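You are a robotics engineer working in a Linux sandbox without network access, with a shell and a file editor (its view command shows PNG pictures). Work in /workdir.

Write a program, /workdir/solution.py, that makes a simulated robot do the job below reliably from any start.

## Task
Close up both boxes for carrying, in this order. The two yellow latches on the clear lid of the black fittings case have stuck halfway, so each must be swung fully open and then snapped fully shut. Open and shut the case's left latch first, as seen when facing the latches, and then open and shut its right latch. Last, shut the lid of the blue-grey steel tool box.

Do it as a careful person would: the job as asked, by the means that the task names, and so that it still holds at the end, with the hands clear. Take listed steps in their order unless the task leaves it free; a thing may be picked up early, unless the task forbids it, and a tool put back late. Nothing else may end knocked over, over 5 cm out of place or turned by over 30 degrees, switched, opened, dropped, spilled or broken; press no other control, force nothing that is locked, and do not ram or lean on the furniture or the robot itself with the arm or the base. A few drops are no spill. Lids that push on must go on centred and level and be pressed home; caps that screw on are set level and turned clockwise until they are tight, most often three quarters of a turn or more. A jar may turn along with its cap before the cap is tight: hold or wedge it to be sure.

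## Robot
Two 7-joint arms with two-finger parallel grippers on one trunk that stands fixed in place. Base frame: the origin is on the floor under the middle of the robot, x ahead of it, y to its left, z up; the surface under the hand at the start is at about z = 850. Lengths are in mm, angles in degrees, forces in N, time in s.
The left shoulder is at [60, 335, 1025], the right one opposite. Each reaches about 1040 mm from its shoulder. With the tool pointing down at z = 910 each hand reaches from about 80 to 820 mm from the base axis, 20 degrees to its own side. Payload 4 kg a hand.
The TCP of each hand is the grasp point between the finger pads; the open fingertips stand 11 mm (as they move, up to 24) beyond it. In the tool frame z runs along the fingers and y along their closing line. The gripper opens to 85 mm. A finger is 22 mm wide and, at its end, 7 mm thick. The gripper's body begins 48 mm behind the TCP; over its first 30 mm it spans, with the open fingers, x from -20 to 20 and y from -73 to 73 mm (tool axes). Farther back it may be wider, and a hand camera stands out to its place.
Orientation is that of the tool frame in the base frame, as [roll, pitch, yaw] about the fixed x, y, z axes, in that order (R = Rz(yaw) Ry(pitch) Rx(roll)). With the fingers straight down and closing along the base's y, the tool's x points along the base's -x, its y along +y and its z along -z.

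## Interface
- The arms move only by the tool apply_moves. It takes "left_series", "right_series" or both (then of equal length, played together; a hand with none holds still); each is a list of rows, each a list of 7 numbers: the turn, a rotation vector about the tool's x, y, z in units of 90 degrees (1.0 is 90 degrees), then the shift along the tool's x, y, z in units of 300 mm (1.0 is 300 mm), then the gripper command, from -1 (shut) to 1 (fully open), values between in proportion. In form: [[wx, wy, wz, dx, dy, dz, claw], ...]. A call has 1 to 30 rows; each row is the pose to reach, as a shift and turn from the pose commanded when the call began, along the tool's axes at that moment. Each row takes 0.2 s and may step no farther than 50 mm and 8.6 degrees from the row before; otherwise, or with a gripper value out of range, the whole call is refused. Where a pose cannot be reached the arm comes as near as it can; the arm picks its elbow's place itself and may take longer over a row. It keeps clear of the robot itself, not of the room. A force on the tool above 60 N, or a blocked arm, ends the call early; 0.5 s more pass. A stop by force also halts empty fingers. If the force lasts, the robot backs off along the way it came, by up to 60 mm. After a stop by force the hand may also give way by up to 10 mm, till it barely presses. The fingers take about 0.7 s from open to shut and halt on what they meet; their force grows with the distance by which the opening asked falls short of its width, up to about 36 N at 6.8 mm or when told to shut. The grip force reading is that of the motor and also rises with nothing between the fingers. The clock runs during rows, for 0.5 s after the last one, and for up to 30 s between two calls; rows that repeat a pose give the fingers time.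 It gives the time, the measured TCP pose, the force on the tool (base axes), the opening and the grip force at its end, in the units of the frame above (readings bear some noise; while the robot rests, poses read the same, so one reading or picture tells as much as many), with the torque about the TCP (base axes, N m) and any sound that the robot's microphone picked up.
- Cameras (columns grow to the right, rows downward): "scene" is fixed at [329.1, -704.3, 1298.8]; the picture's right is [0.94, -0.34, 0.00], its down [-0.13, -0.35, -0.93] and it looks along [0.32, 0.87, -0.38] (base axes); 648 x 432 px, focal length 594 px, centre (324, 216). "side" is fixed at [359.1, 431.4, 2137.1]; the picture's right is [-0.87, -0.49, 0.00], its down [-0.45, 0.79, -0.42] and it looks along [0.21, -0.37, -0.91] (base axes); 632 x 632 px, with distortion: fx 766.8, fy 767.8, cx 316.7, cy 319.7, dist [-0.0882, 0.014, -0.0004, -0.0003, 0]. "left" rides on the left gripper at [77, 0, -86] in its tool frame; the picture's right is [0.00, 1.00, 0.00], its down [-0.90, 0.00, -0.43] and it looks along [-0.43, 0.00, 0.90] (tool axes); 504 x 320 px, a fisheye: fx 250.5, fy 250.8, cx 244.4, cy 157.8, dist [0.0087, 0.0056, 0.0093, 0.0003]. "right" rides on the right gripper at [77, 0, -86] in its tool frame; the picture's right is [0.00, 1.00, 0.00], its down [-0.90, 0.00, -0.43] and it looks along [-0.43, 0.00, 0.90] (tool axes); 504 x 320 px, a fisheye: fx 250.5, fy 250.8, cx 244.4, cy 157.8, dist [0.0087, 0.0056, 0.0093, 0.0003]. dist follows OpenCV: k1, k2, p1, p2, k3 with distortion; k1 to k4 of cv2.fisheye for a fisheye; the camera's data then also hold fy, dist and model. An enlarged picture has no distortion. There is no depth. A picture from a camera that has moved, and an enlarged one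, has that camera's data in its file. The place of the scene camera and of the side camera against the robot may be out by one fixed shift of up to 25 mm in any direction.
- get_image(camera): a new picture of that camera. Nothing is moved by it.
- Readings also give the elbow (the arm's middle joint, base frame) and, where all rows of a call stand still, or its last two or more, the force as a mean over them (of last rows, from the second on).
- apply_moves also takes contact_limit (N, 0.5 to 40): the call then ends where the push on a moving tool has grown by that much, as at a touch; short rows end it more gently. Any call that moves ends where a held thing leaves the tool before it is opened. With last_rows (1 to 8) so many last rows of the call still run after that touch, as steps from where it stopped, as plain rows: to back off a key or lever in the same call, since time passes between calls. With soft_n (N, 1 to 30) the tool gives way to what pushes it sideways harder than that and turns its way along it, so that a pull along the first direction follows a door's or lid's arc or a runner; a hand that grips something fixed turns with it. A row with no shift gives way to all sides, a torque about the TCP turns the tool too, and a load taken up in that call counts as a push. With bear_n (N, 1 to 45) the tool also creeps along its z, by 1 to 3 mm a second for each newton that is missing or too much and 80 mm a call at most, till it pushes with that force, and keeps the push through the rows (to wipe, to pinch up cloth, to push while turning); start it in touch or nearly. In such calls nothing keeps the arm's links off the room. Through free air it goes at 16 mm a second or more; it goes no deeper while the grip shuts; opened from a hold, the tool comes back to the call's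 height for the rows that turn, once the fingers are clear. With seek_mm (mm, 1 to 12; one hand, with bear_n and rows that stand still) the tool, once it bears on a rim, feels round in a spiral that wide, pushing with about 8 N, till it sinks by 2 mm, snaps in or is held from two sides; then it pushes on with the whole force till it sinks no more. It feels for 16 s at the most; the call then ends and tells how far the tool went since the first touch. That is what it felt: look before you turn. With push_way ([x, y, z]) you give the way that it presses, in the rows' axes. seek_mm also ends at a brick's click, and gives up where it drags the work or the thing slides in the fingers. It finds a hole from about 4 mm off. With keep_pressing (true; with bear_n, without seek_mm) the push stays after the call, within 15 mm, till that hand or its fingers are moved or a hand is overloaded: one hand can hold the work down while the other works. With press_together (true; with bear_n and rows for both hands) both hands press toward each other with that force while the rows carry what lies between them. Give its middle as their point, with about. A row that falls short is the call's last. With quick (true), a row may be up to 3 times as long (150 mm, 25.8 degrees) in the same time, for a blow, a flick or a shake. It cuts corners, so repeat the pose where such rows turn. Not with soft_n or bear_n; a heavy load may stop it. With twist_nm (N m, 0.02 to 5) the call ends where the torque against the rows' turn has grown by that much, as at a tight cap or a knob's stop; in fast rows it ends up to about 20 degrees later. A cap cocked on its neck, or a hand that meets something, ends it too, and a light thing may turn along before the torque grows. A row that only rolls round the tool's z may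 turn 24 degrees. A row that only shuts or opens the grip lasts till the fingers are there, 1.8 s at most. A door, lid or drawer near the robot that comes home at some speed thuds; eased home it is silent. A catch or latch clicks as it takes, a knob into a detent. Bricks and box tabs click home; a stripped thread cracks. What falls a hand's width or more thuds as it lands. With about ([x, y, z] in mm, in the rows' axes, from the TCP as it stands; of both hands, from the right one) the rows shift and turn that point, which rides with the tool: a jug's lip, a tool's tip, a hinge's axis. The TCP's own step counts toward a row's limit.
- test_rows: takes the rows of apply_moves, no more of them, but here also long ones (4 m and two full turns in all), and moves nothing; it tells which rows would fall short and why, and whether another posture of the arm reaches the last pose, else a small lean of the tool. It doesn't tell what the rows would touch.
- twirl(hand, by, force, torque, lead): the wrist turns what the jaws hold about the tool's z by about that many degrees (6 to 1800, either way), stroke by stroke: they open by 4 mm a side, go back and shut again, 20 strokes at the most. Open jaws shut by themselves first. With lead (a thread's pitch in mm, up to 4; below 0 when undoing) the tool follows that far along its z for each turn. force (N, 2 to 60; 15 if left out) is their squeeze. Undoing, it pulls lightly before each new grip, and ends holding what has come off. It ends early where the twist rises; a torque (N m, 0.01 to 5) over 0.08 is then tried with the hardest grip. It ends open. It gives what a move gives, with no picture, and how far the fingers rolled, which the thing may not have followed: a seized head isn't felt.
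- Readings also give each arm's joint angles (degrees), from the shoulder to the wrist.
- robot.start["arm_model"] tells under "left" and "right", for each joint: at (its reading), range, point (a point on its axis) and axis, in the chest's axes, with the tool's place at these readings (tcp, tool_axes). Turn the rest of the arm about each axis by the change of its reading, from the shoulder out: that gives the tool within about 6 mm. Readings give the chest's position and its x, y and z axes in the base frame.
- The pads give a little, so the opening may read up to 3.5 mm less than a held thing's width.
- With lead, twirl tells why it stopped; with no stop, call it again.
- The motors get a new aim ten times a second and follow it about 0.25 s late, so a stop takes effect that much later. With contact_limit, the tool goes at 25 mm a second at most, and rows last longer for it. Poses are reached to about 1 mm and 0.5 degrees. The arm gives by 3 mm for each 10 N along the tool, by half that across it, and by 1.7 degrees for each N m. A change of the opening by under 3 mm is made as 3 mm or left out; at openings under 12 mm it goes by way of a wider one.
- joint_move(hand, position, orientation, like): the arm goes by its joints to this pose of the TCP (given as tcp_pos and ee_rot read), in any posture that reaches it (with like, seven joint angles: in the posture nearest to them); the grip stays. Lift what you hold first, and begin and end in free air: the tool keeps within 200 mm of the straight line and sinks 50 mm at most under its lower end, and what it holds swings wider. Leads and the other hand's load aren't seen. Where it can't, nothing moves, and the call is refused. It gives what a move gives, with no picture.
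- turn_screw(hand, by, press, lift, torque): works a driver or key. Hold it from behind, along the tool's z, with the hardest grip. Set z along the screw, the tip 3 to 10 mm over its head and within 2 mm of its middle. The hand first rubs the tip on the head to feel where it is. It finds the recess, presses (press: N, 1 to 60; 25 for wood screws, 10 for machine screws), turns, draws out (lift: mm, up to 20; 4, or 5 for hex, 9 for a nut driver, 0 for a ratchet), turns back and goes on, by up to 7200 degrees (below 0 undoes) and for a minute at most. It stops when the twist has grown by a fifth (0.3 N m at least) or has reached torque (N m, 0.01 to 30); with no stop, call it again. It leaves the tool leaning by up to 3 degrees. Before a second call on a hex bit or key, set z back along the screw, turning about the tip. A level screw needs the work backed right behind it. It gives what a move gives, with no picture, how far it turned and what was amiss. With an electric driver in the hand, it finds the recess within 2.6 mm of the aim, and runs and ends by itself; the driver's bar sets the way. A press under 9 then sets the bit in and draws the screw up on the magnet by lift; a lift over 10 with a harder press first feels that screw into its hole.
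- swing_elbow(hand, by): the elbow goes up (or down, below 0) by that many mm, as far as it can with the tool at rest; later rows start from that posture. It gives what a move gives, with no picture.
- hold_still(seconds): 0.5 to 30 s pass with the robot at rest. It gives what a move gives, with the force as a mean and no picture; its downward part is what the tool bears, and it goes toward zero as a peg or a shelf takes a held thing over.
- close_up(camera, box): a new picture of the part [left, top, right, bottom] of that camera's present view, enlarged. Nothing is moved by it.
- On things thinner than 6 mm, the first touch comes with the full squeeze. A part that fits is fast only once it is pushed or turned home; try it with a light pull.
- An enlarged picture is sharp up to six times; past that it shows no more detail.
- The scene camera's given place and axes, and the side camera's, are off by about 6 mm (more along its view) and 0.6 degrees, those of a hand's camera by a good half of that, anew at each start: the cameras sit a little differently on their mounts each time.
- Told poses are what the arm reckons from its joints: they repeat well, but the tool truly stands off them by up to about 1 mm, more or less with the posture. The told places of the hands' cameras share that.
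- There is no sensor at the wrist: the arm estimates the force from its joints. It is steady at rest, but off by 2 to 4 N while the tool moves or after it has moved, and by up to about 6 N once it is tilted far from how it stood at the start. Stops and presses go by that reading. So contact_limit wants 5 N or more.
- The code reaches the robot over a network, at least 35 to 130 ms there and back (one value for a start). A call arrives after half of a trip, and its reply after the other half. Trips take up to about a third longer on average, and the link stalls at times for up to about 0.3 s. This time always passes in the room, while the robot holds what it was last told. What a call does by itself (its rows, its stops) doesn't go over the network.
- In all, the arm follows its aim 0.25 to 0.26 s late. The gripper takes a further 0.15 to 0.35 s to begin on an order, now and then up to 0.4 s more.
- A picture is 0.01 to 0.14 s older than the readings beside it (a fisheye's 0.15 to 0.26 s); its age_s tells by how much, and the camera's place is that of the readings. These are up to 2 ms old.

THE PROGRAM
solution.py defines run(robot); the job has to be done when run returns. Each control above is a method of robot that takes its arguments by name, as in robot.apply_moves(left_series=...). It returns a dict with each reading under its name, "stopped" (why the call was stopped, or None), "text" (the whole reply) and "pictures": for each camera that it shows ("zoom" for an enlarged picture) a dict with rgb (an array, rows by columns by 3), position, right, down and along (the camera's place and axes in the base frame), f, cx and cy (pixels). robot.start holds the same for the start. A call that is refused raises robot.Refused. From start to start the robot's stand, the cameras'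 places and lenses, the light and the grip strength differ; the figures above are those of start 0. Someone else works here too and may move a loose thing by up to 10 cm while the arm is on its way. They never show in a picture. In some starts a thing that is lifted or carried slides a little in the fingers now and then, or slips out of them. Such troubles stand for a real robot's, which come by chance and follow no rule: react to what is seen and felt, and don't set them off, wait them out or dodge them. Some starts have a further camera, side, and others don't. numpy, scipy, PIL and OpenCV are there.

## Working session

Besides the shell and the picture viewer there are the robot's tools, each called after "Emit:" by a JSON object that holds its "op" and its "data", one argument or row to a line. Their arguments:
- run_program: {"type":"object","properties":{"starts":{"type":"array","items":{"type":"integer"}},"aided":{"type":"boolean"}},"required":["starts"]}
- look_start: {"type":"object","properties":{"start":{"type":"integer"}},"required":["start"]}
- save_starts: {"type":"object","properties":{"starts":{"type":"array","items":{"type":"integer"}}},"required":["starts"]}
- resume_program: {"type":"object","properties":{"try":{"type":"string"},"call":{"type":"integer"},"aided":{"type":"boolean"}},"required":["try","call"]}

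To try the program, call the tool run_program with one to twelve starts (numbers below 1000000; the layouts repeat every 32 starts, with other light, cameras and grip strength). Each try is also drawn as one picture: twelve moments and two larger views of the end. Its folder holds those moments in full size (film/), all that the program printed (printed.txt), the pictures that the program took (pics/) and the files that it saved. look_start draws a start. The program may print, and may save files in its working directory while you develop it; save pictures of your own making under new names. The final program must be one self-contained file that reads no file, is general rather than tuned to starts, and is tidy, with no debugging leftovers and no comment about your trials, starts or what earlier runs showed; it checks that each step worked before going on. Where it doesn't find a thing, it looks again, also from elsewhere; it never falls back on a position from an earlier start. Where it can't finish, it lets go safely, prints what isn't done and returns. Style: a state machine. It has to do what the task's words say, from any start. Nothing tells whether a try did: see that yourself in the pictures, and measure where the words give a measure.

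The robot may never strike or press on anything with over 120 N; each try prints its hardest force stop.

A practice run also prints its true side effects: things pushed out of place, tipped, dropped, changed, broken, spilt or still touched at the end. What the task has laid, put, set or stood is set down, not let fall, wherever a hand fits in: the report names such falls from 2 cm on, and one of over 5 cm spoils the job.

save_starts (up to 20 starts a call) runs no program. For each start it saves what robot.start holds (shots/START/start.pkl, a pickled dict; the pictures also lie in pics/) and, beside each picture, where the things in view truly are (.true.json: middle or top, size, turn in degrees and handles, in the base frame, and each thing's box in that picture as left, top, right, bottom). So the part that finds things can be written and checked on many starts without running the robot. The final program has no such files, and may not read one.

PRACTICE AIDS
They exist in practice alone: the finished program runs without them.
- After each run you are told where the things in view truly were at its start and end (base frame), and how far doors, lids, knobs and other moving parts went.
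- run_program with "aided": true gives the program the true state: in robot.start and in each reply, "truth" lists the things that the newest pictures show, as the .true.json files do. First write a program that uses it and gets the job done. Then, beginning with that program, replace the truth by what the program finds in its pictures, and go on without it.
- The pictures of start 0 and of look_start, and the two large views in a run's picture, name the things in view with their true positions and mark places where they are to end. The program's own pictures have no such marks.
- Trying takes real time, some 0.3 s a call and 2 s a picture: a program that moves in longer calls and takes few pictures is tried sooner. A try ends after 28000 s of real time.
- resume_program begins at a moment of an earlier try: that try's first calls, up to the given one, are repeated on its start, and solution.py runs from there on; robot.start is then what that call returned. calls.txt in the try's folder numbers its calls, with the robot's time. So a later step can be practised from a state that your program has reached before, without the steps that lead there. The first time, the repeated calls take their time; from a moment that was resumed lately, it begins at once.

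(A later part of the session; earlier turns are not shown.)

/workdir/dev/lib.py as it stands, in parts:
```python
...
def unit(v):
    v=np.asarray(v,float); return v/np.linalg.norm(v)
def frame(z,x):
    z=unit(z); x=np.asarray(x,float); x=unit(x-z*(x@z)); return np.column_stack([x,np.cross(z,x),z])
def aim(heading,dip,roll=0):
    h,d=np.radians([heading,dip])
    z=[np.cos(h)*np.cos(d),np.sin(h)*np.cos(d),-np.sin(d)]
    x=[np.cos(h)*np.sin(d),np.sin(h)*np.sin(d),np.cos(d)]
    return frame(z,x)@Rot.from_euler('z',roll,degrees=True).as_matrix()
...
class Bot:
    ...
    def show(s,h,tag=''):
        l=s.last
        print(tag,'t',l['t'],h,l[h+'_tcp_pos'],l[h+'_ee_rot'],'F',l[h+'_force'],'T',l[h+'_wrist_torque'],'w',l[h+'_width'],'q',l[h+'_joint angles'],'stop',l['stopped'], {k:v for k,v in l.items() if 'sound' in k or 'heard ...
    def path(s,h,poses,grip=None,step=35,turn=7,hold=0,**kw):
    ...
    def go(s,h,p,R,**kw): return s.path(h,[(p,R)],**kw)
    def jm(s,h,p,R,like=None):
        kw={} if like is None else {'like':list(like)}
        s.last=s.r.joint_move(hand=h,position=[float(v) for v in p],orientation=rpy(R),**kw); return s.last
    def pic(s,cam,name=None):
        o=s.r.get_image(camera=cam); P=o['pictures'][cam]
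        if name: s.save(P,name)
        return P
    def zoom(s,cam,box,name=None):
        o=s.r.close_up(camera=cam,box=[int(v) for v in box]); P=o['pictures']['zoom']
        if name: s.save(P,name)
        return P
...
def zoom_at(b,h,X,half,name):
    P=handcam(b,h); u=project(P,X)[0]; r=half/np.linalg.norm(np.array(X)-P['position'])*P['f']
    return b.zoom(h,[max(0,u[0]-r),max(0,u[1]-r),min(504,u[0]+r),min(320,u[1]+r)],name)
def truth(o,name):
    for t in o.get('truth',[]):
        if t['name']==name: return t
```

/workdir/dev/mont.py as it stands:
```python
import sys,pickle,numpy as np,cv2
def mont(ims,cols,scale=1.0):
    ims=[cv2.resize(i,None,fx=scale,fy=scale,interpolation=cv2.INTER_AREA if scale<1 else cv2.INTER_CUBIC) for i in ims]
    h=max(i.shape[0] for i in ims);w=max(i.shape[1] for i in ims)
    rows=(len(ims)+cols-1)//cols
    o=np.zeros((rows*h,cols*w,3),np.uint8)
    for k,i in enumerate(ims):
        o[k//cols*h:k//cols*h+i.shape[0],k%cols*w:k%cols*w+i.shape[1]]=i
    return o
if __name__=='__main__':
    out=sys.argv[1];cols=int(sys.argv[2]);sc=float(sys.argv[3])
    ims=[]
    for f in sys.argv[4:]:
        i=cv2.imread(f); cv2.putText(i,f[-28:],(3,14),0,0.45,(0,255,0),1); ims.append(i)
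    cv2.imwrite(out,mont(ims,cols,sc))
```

View /workdir/dev/m1.png

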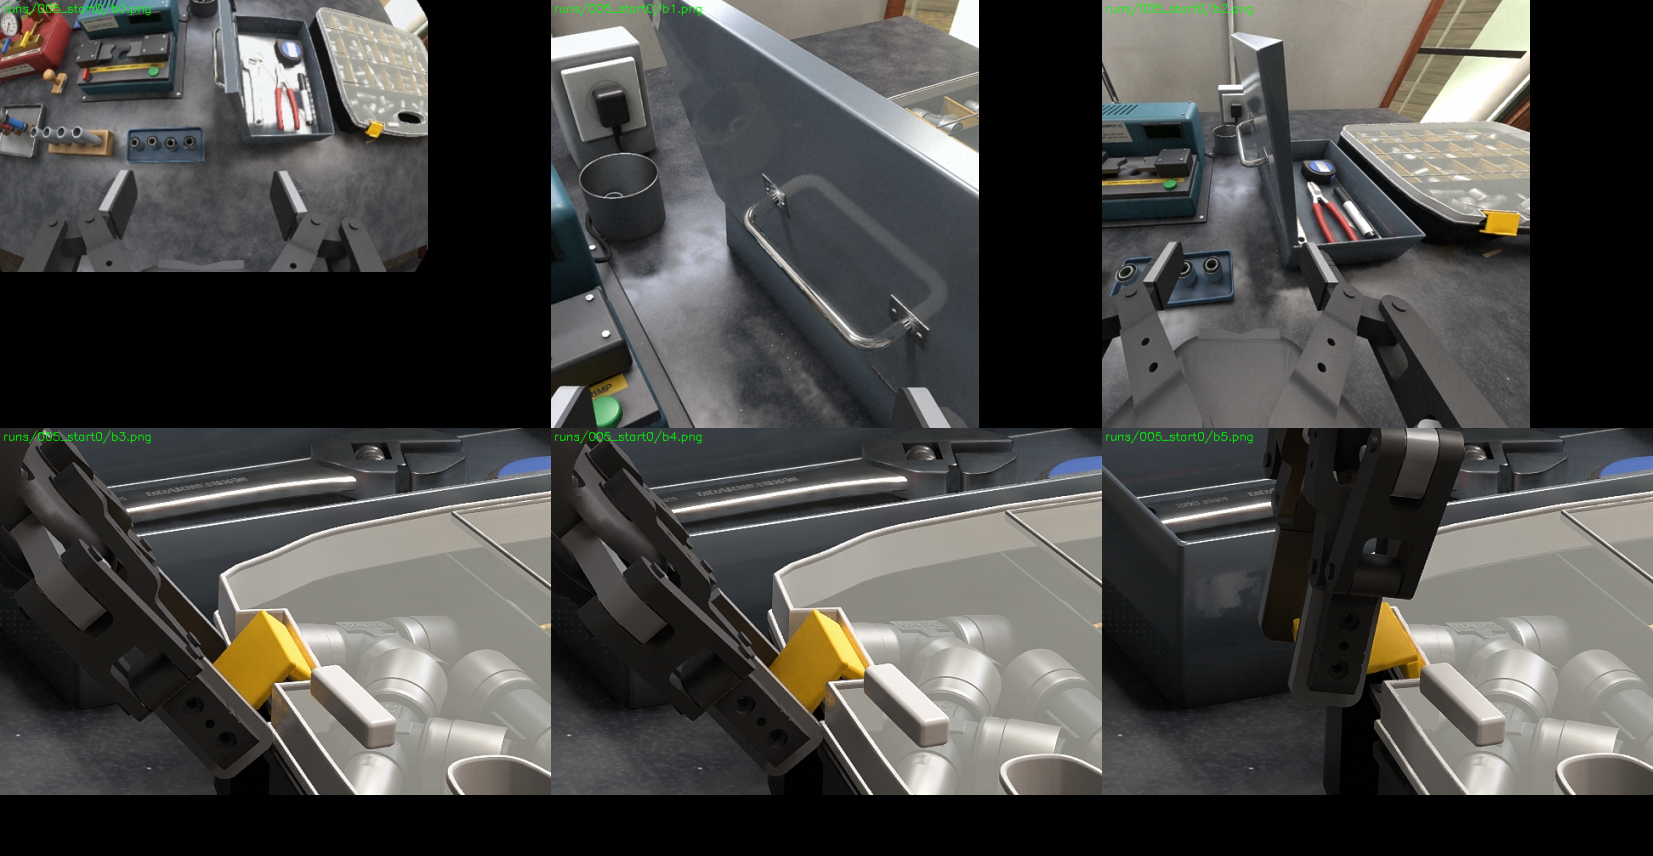

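```bash
cd /workdir; cat >> dev/lib.py <<'E'
def swing(piv,axis,p,R,deg):
    Q=Rot.from_rotvec(unit(axis)*np.radians(deg)).as_matrix(); return piv+Q@(p-piv),Q@R
def state(b,name,cam='side'):
    o=b.r.get_image(camera=cam); t=truth(o,name); return t and (t['now'],t['pivot'])
def brief(b,h,tag=''):
    l=b.last; extra=[x for x in l['text'].split('\n') if not x.startswith(('left','right','chest','t:'))]
    print(tag,l[h+'_tcp_pos'],'F',l[h+'_force'],'T',l[h+'_wrist_torque'],'w',l[h+'_width'],extra,[k for k in l if not k.startswith(('left','right','chest'))][3:])
E
cat > dev/e3.py <<'E'
def run(robot):
    b=Bot(robot)
    h='right'; name='left case latch'; t=truth(robot.start,name)
    piv=np.array(t['pivot']); ax=unit(t['axis']); z=np.array([0,0,1.]); n=np.cross(z,ax); hd=np.degrees(np.arctan2(-n[1],-n[0]))
    R=aim(hd,48); p=piv+n*16-z*21-R@[11,0,23]
    b.jm(h,p-R[:,2]*100,R); b.show(h)
    b.go(h,p-R[:,2]*30,R,grip=0.35,hold=3)
    b.go(h,p,R,step=5,contact_limit=8); brief(b,h)
    b.go(h,p,R,grip=-1,hold=5); brief(b,h); print(state(b,name))
    b.zoom('scene',[315,200,435,280],'c0')
    b.path(h,[swing(piv,ax,p,R,d) for d in range(3,37,3)]); brief(b,h); print(state(b,name))
    for d in (40,44,48):
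        b.go(h,*swing(piv,ax,p,R,d),hold=2); brief(b,h,d); print(state(b,name))
    b.zoom('scene',[315,200,435,280],'c1')
    q,Q=swing(piv,ax,p,R,48)
    b.go(h,q,Q,grip=0.4,hold=4)
    b.go(h,q-Q[:,2]*60,Q); print(state(b,name))
    R=aim(hd,55)
    def at(phi):
        a=np.radians(phi+26); return piv+29.5*(n*np.sin(a)-z*np.cos(a))-R@[4,0,24.5]
    b.go(h,at(100)+z*20,R,grip=-1,hold=3)
    b.go(h,at(100),R)
    for ph in (80,60,40,25,15,10,5,0,-4,-8,-12,-16):
        b.go(h,at(ph),R,step=3,hold=2); brief(b,h,ph); print(state(b,name))
        if ph in (60,15,-16): b.zoom('scene',[315,200,435,280],'c2_%d'%ph)
    b.go(h,at(0)-R[:,2]*60,R); print(state(b,name))
    b.zoom('scene',[315,200,435,280],'c3')
E
cat dev/lib.py dev/e3.py > solution.py
```

```text
(no output)
```

Emit:
{"op": "run_program", "data": {
  "starts": [0],
  "aided": true
}}

```text
start 0: the program crashed; ended at 0 s after 1 calls; force stops 0; side effects: none; picture: runs/006_start0/film.png
truly, at the start (base frame, mm): left case latch middle [638.0, 4.0, 919.0], turned to 40.0 degrees (shut 0.0, open 80.0); right case latch middle [636.0, -300.0, 919.0], turned to 40.0 degrees (shut 0.0, open 80.0); tool box lid middle [774.0, 360.0, 1018.0], turned to 105.0 degrees (shut 0.0, open 105.0); 22x18x22 mm reducing tee middle [708.0, 50.0, 889.0], turned -169.0 degrees; 22x15x22 mm reducing tee middle [689.0, -18.0, 893.0], turned -128.0 degrees; cardboard strip middle [624.0, -42.0, 851.0], turned -77.0 degrees; 22 mm equal tee middle [697.0, 13.0, 871.0], turned -88.0 degrees; pliers middle [736.0, 207.0, 862.0], turned 2.0 degrees; marker pen middle [730.0, 159.0, 863.0], turned 2.0 degrees; 22x15x18 mm reducing tee middle [731.0, -12.0, 878.0], turned -90.0 degrees; 15x18x22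 mm reducing tee middle [697.0, -41.0, 866.0], turned 96.0 degrees; stop end middle [616.0, 433.0, 873.0], turned 30.0 degrees; 18 mm equal elbow middle [781.0, 60.0, 881.0], turned -1.0 degrees; 22x15x22 mm reducing tee middle [717.0, -86.0, 884.0], turned -69.0 degrees; steel tool box middle [780.0, 229.0, 883.0], turned -88.0 degrees; 15 mm equal elbow middle [781.0, 48.0, 862.0], turned -19.0 degrees
truly, at the end (base frame, mm): left case latch middle [638.0, 4.0, 919.0], turned to 40.0 degrees (shut 0.0, open 80.0); right case latch middle [636.0, -300.0, 919.0], turned to 40.0 degrees (shut 0.0, open 80.0); tool box lid middle [774.0, 360.0, 1018.0], turned to 105.0 degrees (shut 0.0, open 105.0); 22x18x22 mm reducing tee middle [708.0, 50.0, 889.0], turned -169.0 degrees; 22x15x22 mm reducing tee middle [689.0, -18.0, 893.0], turned -128.0 degrees; cardboard strip middle [624.0, -42.0, 851.0], turned -77.0 degrees; 22 mm equal tee middle [697.0, 13.0, 871.0], turned -88.0 degrees; pliers middle [736.0, 207.0, 862.0], turned 2.0 degrees; marker pen middle [730.0, 159.0, 863.0], turned 2.0 degrees; 22x15x18 mm reducing tee middle [731.0, -12.0, 878.0], turned -90.0 degrees; 15x18x22 mm reducing tee middle [697.0, -41.0, 866.0], turned 96.0 degrees; stop end middle [616.0, 433.0, 873.0], turned 30.0 degrees; 18 mm equal elbow middle [781.0, 60.0, 881.0], turned -1.0 degrees; 22x15x22 mm reducing tee middle [717.0, -86.0, 884.0], turned -69.0 degrees; steel tool box middle [780.0, 229.0, 883.0], turned -88.0 degrees; 15 mm equal elbow middle [781.0, 48.0, 862.0], turned -19.0 degrees
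truly, parts that move: left case latch turns from 0 (shut) to 80 (open) degrees: 40 at the start, 40 to 40 on the way, 40 at the end; right case latch turns from 0 (shut) to 80 (open) degrees: 40 at the start, 40 to 40 on the way, 40 at the end; tool box lid turns from 0 (shut) to 105 (open) degrees: 105 at the start, 105 to 105 on the way, 105 at the end
Traceback (most recent call last):
  File "solution.py", line 89, in run
    b.jm(h,p-R[:,2]*100,R); b.show(h)
    ~~~~^^^^^^^^^^^^^^^^^^
  File "solution.py", line 42, in jm
    s.last=s.r.joint_move(hand=h,position=[float(v) for v in p],orientation=rpy(R),**kw); return s.last
           ~~~~~~~~~~~~~~^^^^^^^^^^^^^^^^^^^^^^^^^^^^^^^^^^^^^^^^^^^^^^^^^^^^^^^^^^^^^^^
Refused: it found no way there; nothing moved
```

```bash
cd /workdir; sed -i "s|    h='right'; name=|    b.jm('left',[480,400,1200],aim(0,55))\n    h='right'; name=|" dev/e3.py; cat dev/lib.py dev/e3.py > solution.py
```

```text
(no output)
```

Emit:
{"op": "run_program", "data": {
  "starts": [0],
  "aided": true
}}

```text
start 0: the program ran to its end; ended at 55 s after 51 calls; force stops 0; side effects: none; picture: runs/007_start0/film.png
truly, at the start (base frame, mm): left case latch middle [638.0, 4.0, 919.0], turned to 40.0 degrees (shut 0.0, open 80.0); right case latch middle [636.0, -300.0, 919.0], turned to 40.0 degrees (shut 0.0, open 80.0); tool box lid middle [774.0, 360.0, 1018.0], turned to 105.0 degrees (shut 0.0, open 105.0); 22x18x22 mm reducing tee middle [708.0, 50.0, 889.0], turned -169.0 degrees; 22x15x22 mm reducing tee middle [689.0, -18.0, 893.0], turned -128.0 degrees; cardboard strip middle [624.0, -42.0, 851.0], turned -77.0 degrees; 22 mm equal tee middle [697.0, 13.0, 871.0], turned -88.0 degrees; pliers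 middle [736.0, 207.0, 862.0], turned 2.0 degrees; marker pen middle [730.0, 159.0, 863.0], turned 2.0 degrees; 22x15x18 mm reducing tee middle [731.0, -12.0, 878.0], turned -90.0 degrees; 15x18x22 mm reducing tee middle [697.0, -41.0, 866.0], turned 96.0 degrees; stop end middle [616.0, 433.0, 873.0], turned 30.0 degrees; 18 mm equal elbow middle [781.0, 60.0, 881.0], turned -1.0 degrees; 22x15x22 mm reducing tee middle [717.0, -86.0, 884.0], turned -69.0 degrees; steel tool box middle [780.0, 229.0, 883.0], turned -88.0 degrees; 15 mm equal elbow middle [781.0, 48.0, 862.0], turned -19.0 degrees
truly, at the end (base frame, mm): left case latch middle [654.0, 4.0, 913.0], turned to -0.0 degrees (shut 0.0, open 80.0); right case latch middle [640.0, -298.0, 919.0], turned to 39.5 degrees (shut 0.0, open 80.0); tool box lid middle [774.0, 360.0, 1018.0], turned to 105.0 degrees (shut 0.0, open 105.0); cardboard strip middle [624.0, -42.0, 851.0], turned -77.0 degrees; 22x15x22 mm reducing tee middle [705.0, -23.0, 890.0], turned -130.0 degrees; 22 mm equal tee middle [706.0, 11.0, 870.0], turned -90.0 degrees; 18 mm straight coupling middle [700.0, 64.0, 863.0], turned -160.0 degrees; 15x18x22 mm reducing tee middle [706.0, -41.0, 865.0], turned 94.0 degrees; 22x18x22 mm reducing tee middle [720.0, 51.0, 876.0], turned -174.0 degrees; 22x15x18 mm reducing tee middle [741.0, -13.0, 878.0], turned -88.0 degrees; 22x15x22 mm reducing tee middle [724.0, -86.0, 884.0], turned -69.0 degrees; 15x22x15 mm reducing tee middle [728.0, -94.0, 864.0], turned -94.0 degrees; 18 mm equal elbow middle [789.0, 58.0, 879.0], turned -11.0 degrees; 18x22x18 mm reducing tee middle [803.0, -1.0, 892.0], turned 180.0 degrees; 15 mm equal elbow middle [790.0, 46.0, 862.0], turned -20.0 degrees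; 15x22x18 mm reducing tee middle [802.0, -23.0, 875.0], turned 175.0 degrees
truly, parts that move: left case latch turns from 0 (shut) to 80 (open) degrees: 40 at the start, -0 to 80 on the way, -0 at the end; right case latch turns from 0 (shut) to 80 (open) degrees: 40 at the start, 39.5 to 40 on the way, 39.5 at the end; tool box lid turns from 0 (shut) to 105 (open) degrees: 105 at the start, 105 to 105 on the way, 105 at the end; crimp button slides from 0 (shut) to 3 (open) mm: -0 at the start, -0 to -0 on the way, -0 at the end; right crimper jaw slides from 0 (shut) to 15 (open) mm: 0 at the start, 0 to 0 on the way, 0 at the end
 t 16.1 right [545.6, 21.1, 987.5] [179.8, -42.0, -10.2] F [0.1, -0.3, 1.0] T [0.1, -0.04, -0.09] w 85.3 q [96.6, 58.0, 88.0, 93.4, -44.0, 46.4, -21.1] stop None {}
 [611.5, 9.4, 914.2] F [0.1, 1.0, 1.2] T [-0.1, -0.1, -0.12] w 57.3 [] ['truth', 'pictures']
 [611.4, 8.9, 913.9] F [-0.4, 0.5, 3.8] T [-0.15, -0.21, -0.7] w 40.0 [] ['truth', 'pictures']
(39.0, [650.0, 2.0, 925.0])
 [611.6, 8.9, 939.0] F [1.7, -0.8, 2.9] T [0.22, -0.09, 0.0] w 40.0 [] ['truth', 'pictures']
(74.6, [649.0, 1.0, 925.0])
40 [612.8, 8.5, 941.5] F [0.8, -4.1, 0.6] T [0.29, -0.06, 0.38] w 40.0 [] ['truth', 'pictures']
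(78.4, [649.0, 2.0, 925.0])
44 [614.0, 8.4, 943.1] F [-1.7, -1.3, -0.4] T [-0.29, -0.22, 0.22] w 40.0 [] ['truth', 'pictures']
(79.9, [649.0, 2.0, 926.0])
48 [615.6, 8.5, 947.2] F [-1.4, -1.7, -0.4] T [-0.37, -0.02, 0.09] w 40.0 [] ['truth', 'pictures']
(80.0, [650.0, 2.0, 929.0])
(79.8, [650.0, 2.0, 925.0])
80 [605.3, 11.4, 950.3] F [-0.3, 0.3, 1.6] T [0.04, -0.17, -0.05] w 0.0 [] ['truth', 'pictures']
(72.8, [650.0, 2.0, 925.0])
60 [603.7, 9.9, 941.6] F [-1.0, 0.2, 0.9] T [0.11, -0.26, -0.05] w 0.0 [] ['truth', 'pictures']
(58.0, [650.0, 2.0, 925.0])
40 [606.7, 10.0, 929.4] F [0.4, -0.2, 1.7] T [0.12, 0.0, 0.05] w 0.0 [] ['truth', 'pictures']
(35.0, [650.0, 2.0, 925.0])
25 [610.1, 9.5, 924.9] F [0.1, -0.3, 1.2] T [0.14, 0.0, -0.08] w 0.0 [] ['truth', 'pictures']
(24.5, [650.0, 2.0, 925.0])
15 [614.6, 8.7, 920.6] F [0.0, 0.1, 1.9] T [0.08, 0.02, -0.06] w 0.0 [] ['truth', 'pictures']
(12.8, [650.0, 2.0, 925.0])
10 [615.4, 8.1, 918.4] F [-0.3, -0.1, 1.3] T [0.02, -0.08, -0.04] w 0.0 [] ['truth', 'pictures']
(7.4, [650.0, 2.0, 925.0])
5 [616.8, 8.2, 918.4] F [-3.0, -0.2, 3.8] T [0.02, -0.16, -0.03] w 0.0 [] ['truth', 'pictures']
(6.8, [650.0, 2.0, 925.0])
0 [618.4, 8.5, 918.3] F [-9.1, -1.0, 7.6] T [-0.01, -0.18, -0.11] w 0.0 [] ['truth', 'pictures']
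(5.6, [651.0, 2.0, 925.0])
-4 [621.5, 8.9, 917.9] F [-10.1, 0.5, 9.1] T [0.03, -0.22, -0.07] w 0.0 [] ['truth', 'pictures']
(5.2, [654.0, 3.0, 925.0])
-8 [624.8, 7.9, 916.0] F [-6.6, 3.3, 10.8] T [0.0, -0.05, -0.18] w 0.0 ['heard: click'] ['heard', 'truth', 'pictures']
(-0.0, [656.0, 3.0, 925.0])
-12 [624.9, 8.0, 916.1] F [-7.7, 4.9, 13.8] T [-0.04, -0.05, -0.12] w 0.0 [] ['truth', 'pictures']
(-0.0, [656.0, 3.0, 925.0])
-16 [628.5, 7.7, 915.9] F [-9.0, 6.3, 16.5] T [0.08, -0.18, -0.09] w 0.0 [] ['truth', 'pictures']
(-0.0, [659.0, 3.0, 925.0])
(-0.0, [659.0, 3.0, 925.0])
```

```bash
cd /workdir; cat >> dev/kin.py <<'E'
    def margin(s,q):
        t,R,P,A=s.fk(q)
        J=np.vstack([np.cross(A,P[5]-P).T/300,A.T]); sv=np.linalg.svd(J,compute_uv=False)[-1]
        lim=np.minimum(q-s.range[:,0],s.range[:,1]-q)
        e=P[3]
        return min(lim[[0,2,4,6]].min()/2,lim[[1,3,5]].min()*2,sv*150,(e[2]-1120)/5,(e[1]*s.side-150)/5,(720-e[1]*s.side)/5,(e[0]+100)/5)
    def follow(s,q,poses):
        worst=s.margin(q); t,R=s.fk(q)[:2]
        for p,Q in between(t,R,poses,25,6):
            q=s.solve(q,p,Q,12)
            if q is None: return -99,None
            worst=min(worst,s.margin(q))
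            if worst<-5: break
        return worst,q
    def postures(s,p,R):
        w=p-R[:,2]*310-s.points[1]; az=np.degrees(np.arctan2(-s.side*w[1],w[0])); out=[]
        for sw in (-20,0,20,45):
            for wr in ((0,50,0),(80,50,-80),(-80,50,80),(0,-50,0),(80,-50,-80),(-80,-50,80)):
                q=s.solve([az-1.5*sw,25,-sw,100,*wr],p,R)
                if q is not None:
                    q=(q+180)%360-180
                    if s.margin(q)>0 and all(np.abs(q-o).max()>12 for o in out): out.append(q)
        return out
    def plan(s,poses):
        best=(-99,None)
        for q in s.postures(*poses[0]):
            m=s.follow(q,poses[1:])[0]+0.05*s.margin(q)-0.005*np.abs(q[[0,2,4,6]]).sum()
            if m>best[0]: best=(m,q)
        return best
def between(p,R,poses,step,turn):
    seq=[]
    for q,Q in poses:
        q=np.asarray(q,float); w=Rot.from_matrix(R.T@Q).as_rotvec()
        n=max(1,int(np.ceil(max(np.linalg.norm(q-p)/step,np.degrees(np.linalg.norm(w))/turn))))
        for k in range(1,n+1): seq.append((p+(q-p)*k/n,R@Rot.from_rotvec(w*k/n).as_matrix()))
        p,R=q,Q
    return seq
E
cat > dev/t2.py <<'E'
import sys; exec(open('dev/lib.py').read()); exec(open('dev/kin.py').read())
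st=pickle.load(open('shots/0/start.pkl','rb'))
A=Arm(st,'right'); L=Arm(st,'left'); z=np.array([0,0,1.])
t0=time.time()
print('ready',A.plan([(np.array([480,-250,1220.]),aim(0,50))]),L.plan([(np.array([480,300,1220.]),aim(0,50))]),time.time()-t0)
for piv,hd in (([650,2,925],-10),([600,-98,925],-10),([550,-48,925],-10),([648,-297,925],10),([548,-347,925],10),([598,-397,925],10),([470,-347,925],10),([750,2,925],-10)):
    piv=np.array(piv,float); n=-np.array([np.cos(np.radians(hd)),np.sin(np.radians(hd)),0]); ax=np.cross(n,z)
    out=[]
    for dip in (30,40,50,60,70):
        R=aim(hd,dip); p=piv+n*16-z*21-R@[11,0,23]
        P=[(p+z*120,R),(p-R[:,2]*25,R),(p,R)]+[swing(piv,ax,p,R,d) for d in (15,30,45)]
        m,q=A.plan(P); m2,_=L.plan(P); out.append((dip,round(m),round(m2)))
    print(piv,out)
for piv in ([777,331,917],[677,281,917],[727,231,917]):
  piv=np.array(piv,float); ax=unit([-1,-0.03,0]); back=np.cross(ax,z); th=np.radians(105)
  e=-back*np.cos(th)+z*np.sin(th); m=back*np.sin(th)+z*np.cos(th)
  for al in (25,35,45,60):
   for be in (0,15,30):
    a,b=np.radians([al,be]); o=m*np.cos(b)+e*np.sin(b)
    R=frame(-ax*np.cos(a)-o*np.sin(a),o); p=piv+e*102+m*30+ax*20-R[:,2]*15
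    P=[(p-R[:,2]*60+z*150,R),(p-R[:,2]*60,R),(p,R)]+[swing(piv,ax,p,R,-d) for d in range(15,106,15)]
    print(piv,al,be,*L.plan(P),(p-R[:,2]*310).round())
print(time.time()-t0)
E
python3 dev/t2.py
```

```text
ready (np.float64(22.852684920159785), array([ 55.96, -13.34,  26.38,  97.97,  27.6 ,  59.8 , -35.  ])) (np.float64(17.640584216350966), array([ 43.16, -15.01,  24.61,  99.13,  20.54,  56.91, -22.55])) 0.09031939506530762
[650.   2. 925.] [(30, 4, 24), (40, 11, 25), (50, 13, 15), (60, -99, -7), (70, -99, -98)]
[600. -98. 925.] [(30, 15, 4), (40, 21, 9), (50, 29, -2), (60, 25, -6), (70, 15, -6)]
[550. -48. 925.] [(30, 3, 6), (40, 11, 14), (50, 19, 17), (60, 25, 9), (70, 21, -6)]
[ 648. -297.  925.] [(30, 12, -99), (40, 28, -99), (50, 36, -99), (60, 35, -99), (70, -1, -99)]
[ 548. -347.  925.] [(30, -6, -99), (40, -2, -99), (50, 18, -99), (60, 34, -99), (70, 42, -99)]
[ 598. -397.  925.] [(30, 6, -99), (40, 21, -99), (50, 39, -99), (60, 44, -99), (70, 28, -99)]
[ 470. -347.  925.] [(30, -99, -99), (40, -6, -99), (50, -5, -99), (60, 15, -99), (70, 29, -99)]
[750.   2. 925.] [(30, 9, 22), (40, -6, -6), (50, -7, -98), (60, -99, -98), (70, -99, -99)]
[777. 331. 917.] 25 0 13.309527108613667 [ -63.86   44.04  -50.09  113.22   58.5   -50.74 -111.43] [457. 510. 972.]
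[777. 331. 917.] 25 15 4.40222647215113 [-75.14  54.28 -75.73 110.19  56.98 -22.92 -88.43] [ 457.  514. 1008.]
[777. 331. 917.] 25 30 -1.3084310646497834 [-77.01  58.21 -88.43 107.69  10.67  -6.41 -27.94] [ 457.  510. 1043.]
[777. 331. 917.] 35 0 5.531669996837037 [ -56.16   44.32  -33.07  102.86   75.56  -64.62 -129.71] [484. 558. 960.]
[777. 331. 917.] 35 15 -6.839213696956625 [ -26.68   33.69   13.32  100.71 -108.35   81.34   43.86] [ 484.  564. 1008.]
[777. 331. 917.] 35 30 2.200722850625735 [-72.61  45.63 -66.08  95.69 -66.07  29.75  40.18] [ 484.  558. 1056.]
[777. 331. 917.] 45 0 9.321540705909785 [-59.06  53.4  -39.24  89.72 -86.98  66.03  39.79] [519. 601. 948.]
[777. 331. 917.] 45 15 -6.330775607808447 [-68.71  56.62 -62.06  85.12 -58.82  46.1   28.44] [ 519.  609. 1008.]
[777. 331. 917.] 45 30 -3.901648081251609 [-26.14  34.97  17.88  83.06 -92.57  83.84  36.36] [ 519.  601. 1067.]
[777. 331. 917.] 60 0 4.904117043211355 [-44.67  59.45 -16.66  65.58 -87.05  92.03  25.56] [585. 653. 935.]
[777. 331. 917.] 60 15 7.4423300866368045 [-51.53  56.99 -33.41  59.36 -64.14  80.32  19.23] [ 584.  662. 1008.]
[777. 331. 917.] 60 30 5.806794291098102 [-55.31  56.03 -51.81  53.28 -36.97  72.98   8.33] [ 585.  653. 1081.]
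[677. 281. 917.] 25 0 12.820558098265877 [ -58.77   28.94  -34.64  133.72   54.09  -70.51 -111.06] [357. 460. 972.]
[677. 281. 917.] 25 15 11.07984415803033 [ -76.61   29.29  -57.79  129.95   57.23  -50.82 -101.37] [ 357.  464. 1008.]
[677. 281. 917.] 25 30 4.802184144455416 [-83.46  23.99 -65.69 126.65  62.68 -40.81 -99.6 ] [ 357.  460. 1043.]
[677. 281. 917.] 35 0 4.016051741773884 [ -64.59   37.01  -37.59  123.86   71.91  -69.52 -117.83] [384. 508. 960.]
[677. 281. 917.] 35 15 -5.245334411272723 [ -43.44   23.25   -6.37  120.86 -104.32   76.93   56.05] [ 384.  514. 1008.]
[677. 281. 917.] 35 30 -4.786333316046247 [-88.19  58.99 -97.73 115.65 -10.65   4.91  -7.53] [ 384.  508. 1056.]
[677. 281. 917.] 45 0 11.06654115060548 [ -33.61   37.02    8.54  113.6  -104.19   99.94   48.69] [419. 551. 948.]
[677. 281. 917.] 45 15 5.378937499074747 [-78.01  44.4  -59.32 107.7  -76.58  50.92  45.89] [ 419.  559. 1008.]
[677. 281. 917.] 45 30 -6.286840573527925 [ -15.08   23.7    33.69  105.56   87.4   -90.37 -133.9 ] [ 419.  551. 1067.]
[677. 281. 917.] 60 0 10.562370181518945 [-60.22  53.02 -35.66  92.5  -77.15  81.57  39.59] [485. 603. 935.]
[677. 281. 917.] 60 15 6.751910948071877 [-66.6   48.95 -47.52  87.33 -61.72  70.67  30.45] [ 484.  612. 1008.]
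[677. 281. 917.] 60 30 4.757116174781186 [-73.53  51.3  -70.61  81.96 -32.39  58.37  11.2 ] [ 485.  603. 1081.]
[727. 231. 917.] 25 0 10.343384102146967 [-60.97  41.96 -59.96 129.09  36.16 -55.33 -88.99] [407. 410. 972.]
[727. 231. 917.] 25 15 1.2218490300521068 [-63.77  33.2  -59.94 126.16  40.32 -45.68 -88.34] [ 407.  414. 1008.]
[727. 231. 917.] 25 30 8.089714578492583 [-74.    45.26 -86.91 122.81   7.79 -23.95 -37.35] [ 407.  410. 1043.]
[727. 231. 917.] 35 0 -4.868700797234698 [ -35.5    32.64  -12.47  121.58 -120.7    78.92   58.74] [434. 458. 960.]
[727. 231. 917.] 35 15 -5.07407356218995 [ -62.99   34.6   -50.66  117.14 -111.08   48.57   68.15] [ 434.  464. 1008.]
[727. 231. 917.] 35 30 -5.642317253493731 [ -71.39   32.93  -65.18  113.03 -100.02   31.12   65.98] [ 434.  458. 1056.]
[727. 231. 917.] 45 0 16.23155841906165 [ -55.97   45.46  -39.29  109.89 -101.05   66.24   56.75] [469. 501. 948.]
[727. 231. 917.] 45 15 12.55134942815611 [-65.61  42.98 -54.46 105.59 -86.71  48.07  51.03] [ 469.  509. 1008.]
[727. 231. 917.] 45 30 -4.666814572404501 [-16.22  23.6   19.03 102.93 -95.35  76.93  44.52] [ 469.  501. 1067.]
[727. 231. 917.] 60 0 4.120423258527969 [-48.41  52.   -28.9   90.01 -85.86  81.07  41.22] [535. 553. 935.]
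[727. 231. 917.] 60 15 -0.18052553541248173 [-60.69  52.63 -53.61  84.84 -60.3   60.46  28.5 ] [ 534.  562. 1008.]
[727. 231. 917.] 60 30 -0.4684192371049026 [-66.36  62.64 -87.4   79.21  -6.8   46.88  -8.66] [ 535.  553. 1081.]
30.311211824417114
```

```bash
cd /workdir; cat > dev/t2.py <<'E'
import sys; exec(open('dev/lib.py').read()); exec(open('dev/kin.py').read())
st=pickle.load(open('shots/0/start.pkl','rb'))
L=Arm(st,'left'); z=np.array([0,0,1.])
for al in (35,45,55):
 for b0,b1 in ((10,10),(10,-10),(10,-25),(20,-25),(10,-35),(20,-35)):
  out=[]
  for piv in ([777,331,917],[777,281,917],[677,281,917],[727,231,917],[727,281,917],[850,331,917],[600,231,917]):
    piv=np.array(piv,float); ax=unit([-1,-0.03,0]); back=np.cross(ax,z); P=[]
    for k in np.linspace(0,1,8):
        th=np.radians(105*(1-k)); e=-back*np.cos(th)+z*np.sin(th); m=back*np.sin(th)+z*np.cos(th)
        a,b=np.radians([al,b0+(b1-b0)*k]); o=m*np.cos(b)+e*np.sin(b)
        R=frame(-ax*np.cos(a)-o*np.sin(a),o); P.append((piv+e*102+m*30+ax*20-R[:,2]*15,R))
    p,R=P[0]; P=[(p-R[:,2]*50+z*150,R),(p-R[:,2]*50,R)]+P
    out.append(round(L.plan(P)[0]))
  print(al,b0,b1,out)
E
python3 dev/t2.py
cat > dev/e4.py <<'E'
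def run(robot):
    b=Bot(robot); L=Arm(robot.start,'left'); A=Arm(robot.start,'right')
    def to(h,p,R):
        p=np.array(p,float); m,q=(L if h=='left' else A).plan([(p,R)]); b.jm(h,p,R,q); print(m,q); b.show(h); robot.hold_still(seconds=0.5)
    to('left',[480,300,1220],aim(0,50)); b.pic('left','d0')
    to('right',[480,-250,1220],aim(0,50)); b.pic('right','d1')
    C=[780,280,970]; H=[774,385,1008]
    zoom_at(b,'left',C,230,'d2')
    to('left',[560,520,1180],aim(-30,40)); zoom_at(b,'left',C,220,'d3'); zoom_at(b,'left',H,90,'d4'); b.pic('left','d9')
    to('left',[560,100,1150],aim(25,35)); zoom_at(b,'left',C,220,'d5')
    to('left',[560,420,1120],aim(-5,35)); zoom_at(b,'left',C,220,'d6')
    to('left',[750,480,1180],aim(-50,45)); zoom_at(b,'left',H,170,'d7')
    to('left',[450,520,1080],aim(10,30)); b.pic('left','d8')
    b.zoom('scene',[190,50,460,230],'d10')
E
cat dev/lib.py dev/kin.py dev/e4.py > solution.py
```

```text
35 10 10 [-4, -5, -4, -5, -5, 1, 8]
35 10 -10 [15, 10, 15, 6, 12, 17, 8]
35 10 -25 [21, 24, 25, 20, 25, 21, 8]
35 20 -25 [21, 22, 25, 21, 26, 21, 8]
35 10 -35 [21, 25, 26, 23, 26, 22, 8]
35 20 -35 [21, 24, 25, 26, 26, 22, 8]
45 10 10 [-1, -5, 11, 13, -6, 2, -4]
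45 10 -10 [22, 14, 17, 16, 15, 17, 9]
45 10 -25 [24, 19, 22, 23, 27, 19, 22]
45 20 -25 [24, 19, 22, 23, 27, 23, 25]
45 10 -35 [26, 27, 26, 23, 26, 19, 23]
45 20 -35 [31, 30, 26, 22, 26, 24, 25]
55 10 10 [7, 3, 2, -4, 3, 6, 0]
55 10 -10 [18, 15, 18, 10, 18, 9, 14]
55 10 -25 [19, 21, 28, 25, 26, 9, 16]
55 20 -25 [25, 28, 29, 28, 32, 15, 16]
55 10 -35 [19, 22, 28, 28, 26, 9, 30]
55 20 -35 [25, 28, 32, 32, 33, 15, 30]
```

Emit:
{"op": "run_program", "data": {
  "starts": [0]
}}

```text
start 0: the program ran to its end; ended at 69 s after 25 calls; force stops 0; side effects: none; picture: runs/008_start0/film.png
truly, at the start (base frame, mm): left case latch middle [638.0, 4.0, 919.0], turned to 40.0 degrees (shut 0.0, open 80.0); right case latch middle [636.0, -300.0, 919.0], turned to 40.0 degrees (shut 0.0, open 80.0); tool box lid middle [774.0, 360.0, 1018.0], turned to 105.0 degrees (shut 0.0, open 105.0); 22x18x22 mm reducing tee middle [708.0, 50.0, 889.0], turned -169.0 degrees; 22x15x22 mm reducing tee middle [689.0, -18.0, 893.0], turned -128.0 degrees; cardboard strip middle [624.0, -42.0, 851.0], turned -77.0 degrees; 22 mm equal tee middle [697.0, 13.0, 871.0], turned -88.0 degrees; pliers middle [736.0, 207.0, 862.0], turned 2.0 degrees; marker pen middle [730.0, 159.0, 863.0], turned 2.0 degrees; 22x15x18 mm reducing tee middle [731.0, -12.0, 878.0], turned -90.0 degrees; 15x18x22 mm reducing tee middle [697.0, -41.0, 866.0], turned 96.0 degrees; stop end middle [616.0, 433.0, 873.0], turned 30.0 degrees; 18 mm equal elbow middle [781.0, 60.0, 881.0], turned -1.0 degrees; 22x15x22 mm reducing tee middle [717.0, -86.0, 884.0], turned -69.0 degrees; steel tool box middle [780.0, 229.0, 883.0], turned -88.0 degrees; 15 mm equal elbow middle [781.0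, 48.0, 862.0], turned -19.0 degrees
truly, at the end (base frame, mm): left case latch middle [638.0, 4.0, 919.0], turned to 40.0 degrees (shut 0.0, open 80.0); right case latch middle [636.0, -300.0, 919.0], turned to 40.0 degrees (shut 0.0, open 80.0); tool box lid middle [774.0, 360.0, 1018.0], turned to 105.0 degrees (shut 0.0, open 105.0); pipe stub middle [615.0, 640.0, 913.0], turned -135.0 degrees; stop end middle [613.0, 547.0, 873.0], turned -90.0 degrees; stop end middle [616.0, 509.0, 873.0], turned -50.0 degrees; stop end middle [613.0, 471.0, 873.0], turned -10.0 degrees; stop end tray middle [615.0, 490.0, 858.0], turned -88.0 degrees; pipe stub middle [615.0, 680.0, 913.0], turned -120.0 degrees; stop end middle [616.0, 433.0, 873.0], turned 30.0 degrees; pipe stub middle [615.0, 720.0, 913.0], turned -105.0 degrees; pipe stand middle [615.0, 700.0, 867.0], turned -90.0 degrees; pipe stub middle [615.0, 760.0, 913.0], turned -90.0 degrees; crimp button middle [756.0, 510.0, 926.0], slid to -0.0 (shut 0.0, open 3.0); crimper power switch middle [756.0, 670.0, 931.0], turned to 0.0 degrees (shut 0.0, open 60.0); right crimper jaw middle [810.0, 542.0, 938.0], slid to 0.0 (shut 0.0, open 15.0)
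truly, parts that move: left case latch turns from 0 (shut) to 80 (open) degrees: 40 at the start, 40 to 40 on the way, 40 at the end; right case latch turns from 0 (shut) to 80 (open) degrees: 40 at the start, 40 to 40 on the way, 40 at the end; tool box lid turns from 0 (shut) to 105 (open) degrees: 105 at the start, 105 to 105 on the way, 105 at the end; crimp button slides from 0 (shut) to 3 (open) mm: -0 at the start, -0 to -0 on the way, -0 at the end; right crimper jaw slides from 0 (shut) to 15 (open) mm: 0 at the start, 0 to 0 on the way, 0 at the end; crimper power switch turns from 0 (shut) to 60 (open) degrees: 0 at the start, 0 to 0 on the way, 0 at the end; left crimper jaw slides from 0 (shut) to 15 (open) mm: 0 at the start, 0 to 0 on the way, 0 at the end
17.640584216350966 [ 43.16 -15.01  24.61  99.13  20.54  56.91 -22.55]
 t 9.3 left [480.1, 300.2, 1219.8] [-179.7, -40.0, -0.3] F [-1.0, 2.9, 1.1] T [-0.46, 0.07, -0.24] w 85.3 q [41.4, -14.7, 23.5, 99.1, 19.8, 56.7, -21.6] stop None {}
22.852684920159785 [ 55.96 -13.34  26.38  97.97  27.6   59.8  -35.  ]
 t 20.6 right [480.2, -250.4, 1219.9] [-180.0, -39.8, 0.1] F [-0.1, -0.1, 1.8] T [0.06, -0.06, -0.15] w 85.3 q [53.6, -12.9, 25.0, 97.7, 26.3, 59.5, -33.6] stop None {}
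44.29922827625475 [-44.97  15.92   2.06  83.28 -51.45  74.15  88.84]
 t 28.2 left [560.0, 520.1, 1180.1] [179.7, -49.8, -29.8] F [-0.6, 3.8, -0.1] T [-0.39, -0.03, -0.35] w 85.3 q [-43.5, 16.1, 4.0, 83.0, -51.8, 74.8, 88.8] stop None {}
27.83000029274898 [  14.73   28.24  -56.57   88.05   78.01   89.36 -105.89]
 t 40.1 left [560.1, 100.2, 1149.5] [-179.3, -55.0, 24.6] F [-1.0, 2.7, 1.7] T [-0.45, 0.13, -0.36] w 85.3 q [17.2, 26.9, -51.9, 87.9, 76.1, 87.4, -105.1] stop None {}
31.127525892913166 [-32.1   -0.62  -7.38 118.7  -67.24  26.18  83.  ]
 t 51.5 left [559.9, 419.7, 1120.3] [179.7, -54.7, -5.0] F [0.5, 2.9, 0.6] T [-0.35, 0.23, -0.43] w 85.3 q [-38.7, -0.3, -13.9, 118.1, -66.0, 26.8, 81.8] stop None {}
-99 None
 t 58.7 left [749.5, 479.6, 1179.6] [-179.9, -45.2, -50.1] F [-0.2, 3.3, -1.2] T [-0.39, 0.04, -0.08] w 85.3 q [-30.3, 59.9, -42.8, 1.1, -3.4, 103.3, 61.9] stop None {}
16.812551300761736 [-114.82  -10.05  -55.42  136.24   85.34  -46.79  -61.56]
 t 68.1 left [449.8, 520.1, 1079.6] [-179.6, -60.0, 9.6] F [-1.3, 3.2, 0.9] T [-0.39, 0.18, -0.34] w 85.3 q [-107.9, -8.6, -50.7, 136.4, 84.7, -44.0, -60.8] stop None {}
```

```bash
cd /workdir; python3 dev/mont.py dev/m1.png 4 0.95 runs/008_start0/d{0,1,9,8,2,3,4,5,6,7,10}.png
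```

```text
(no output)
```

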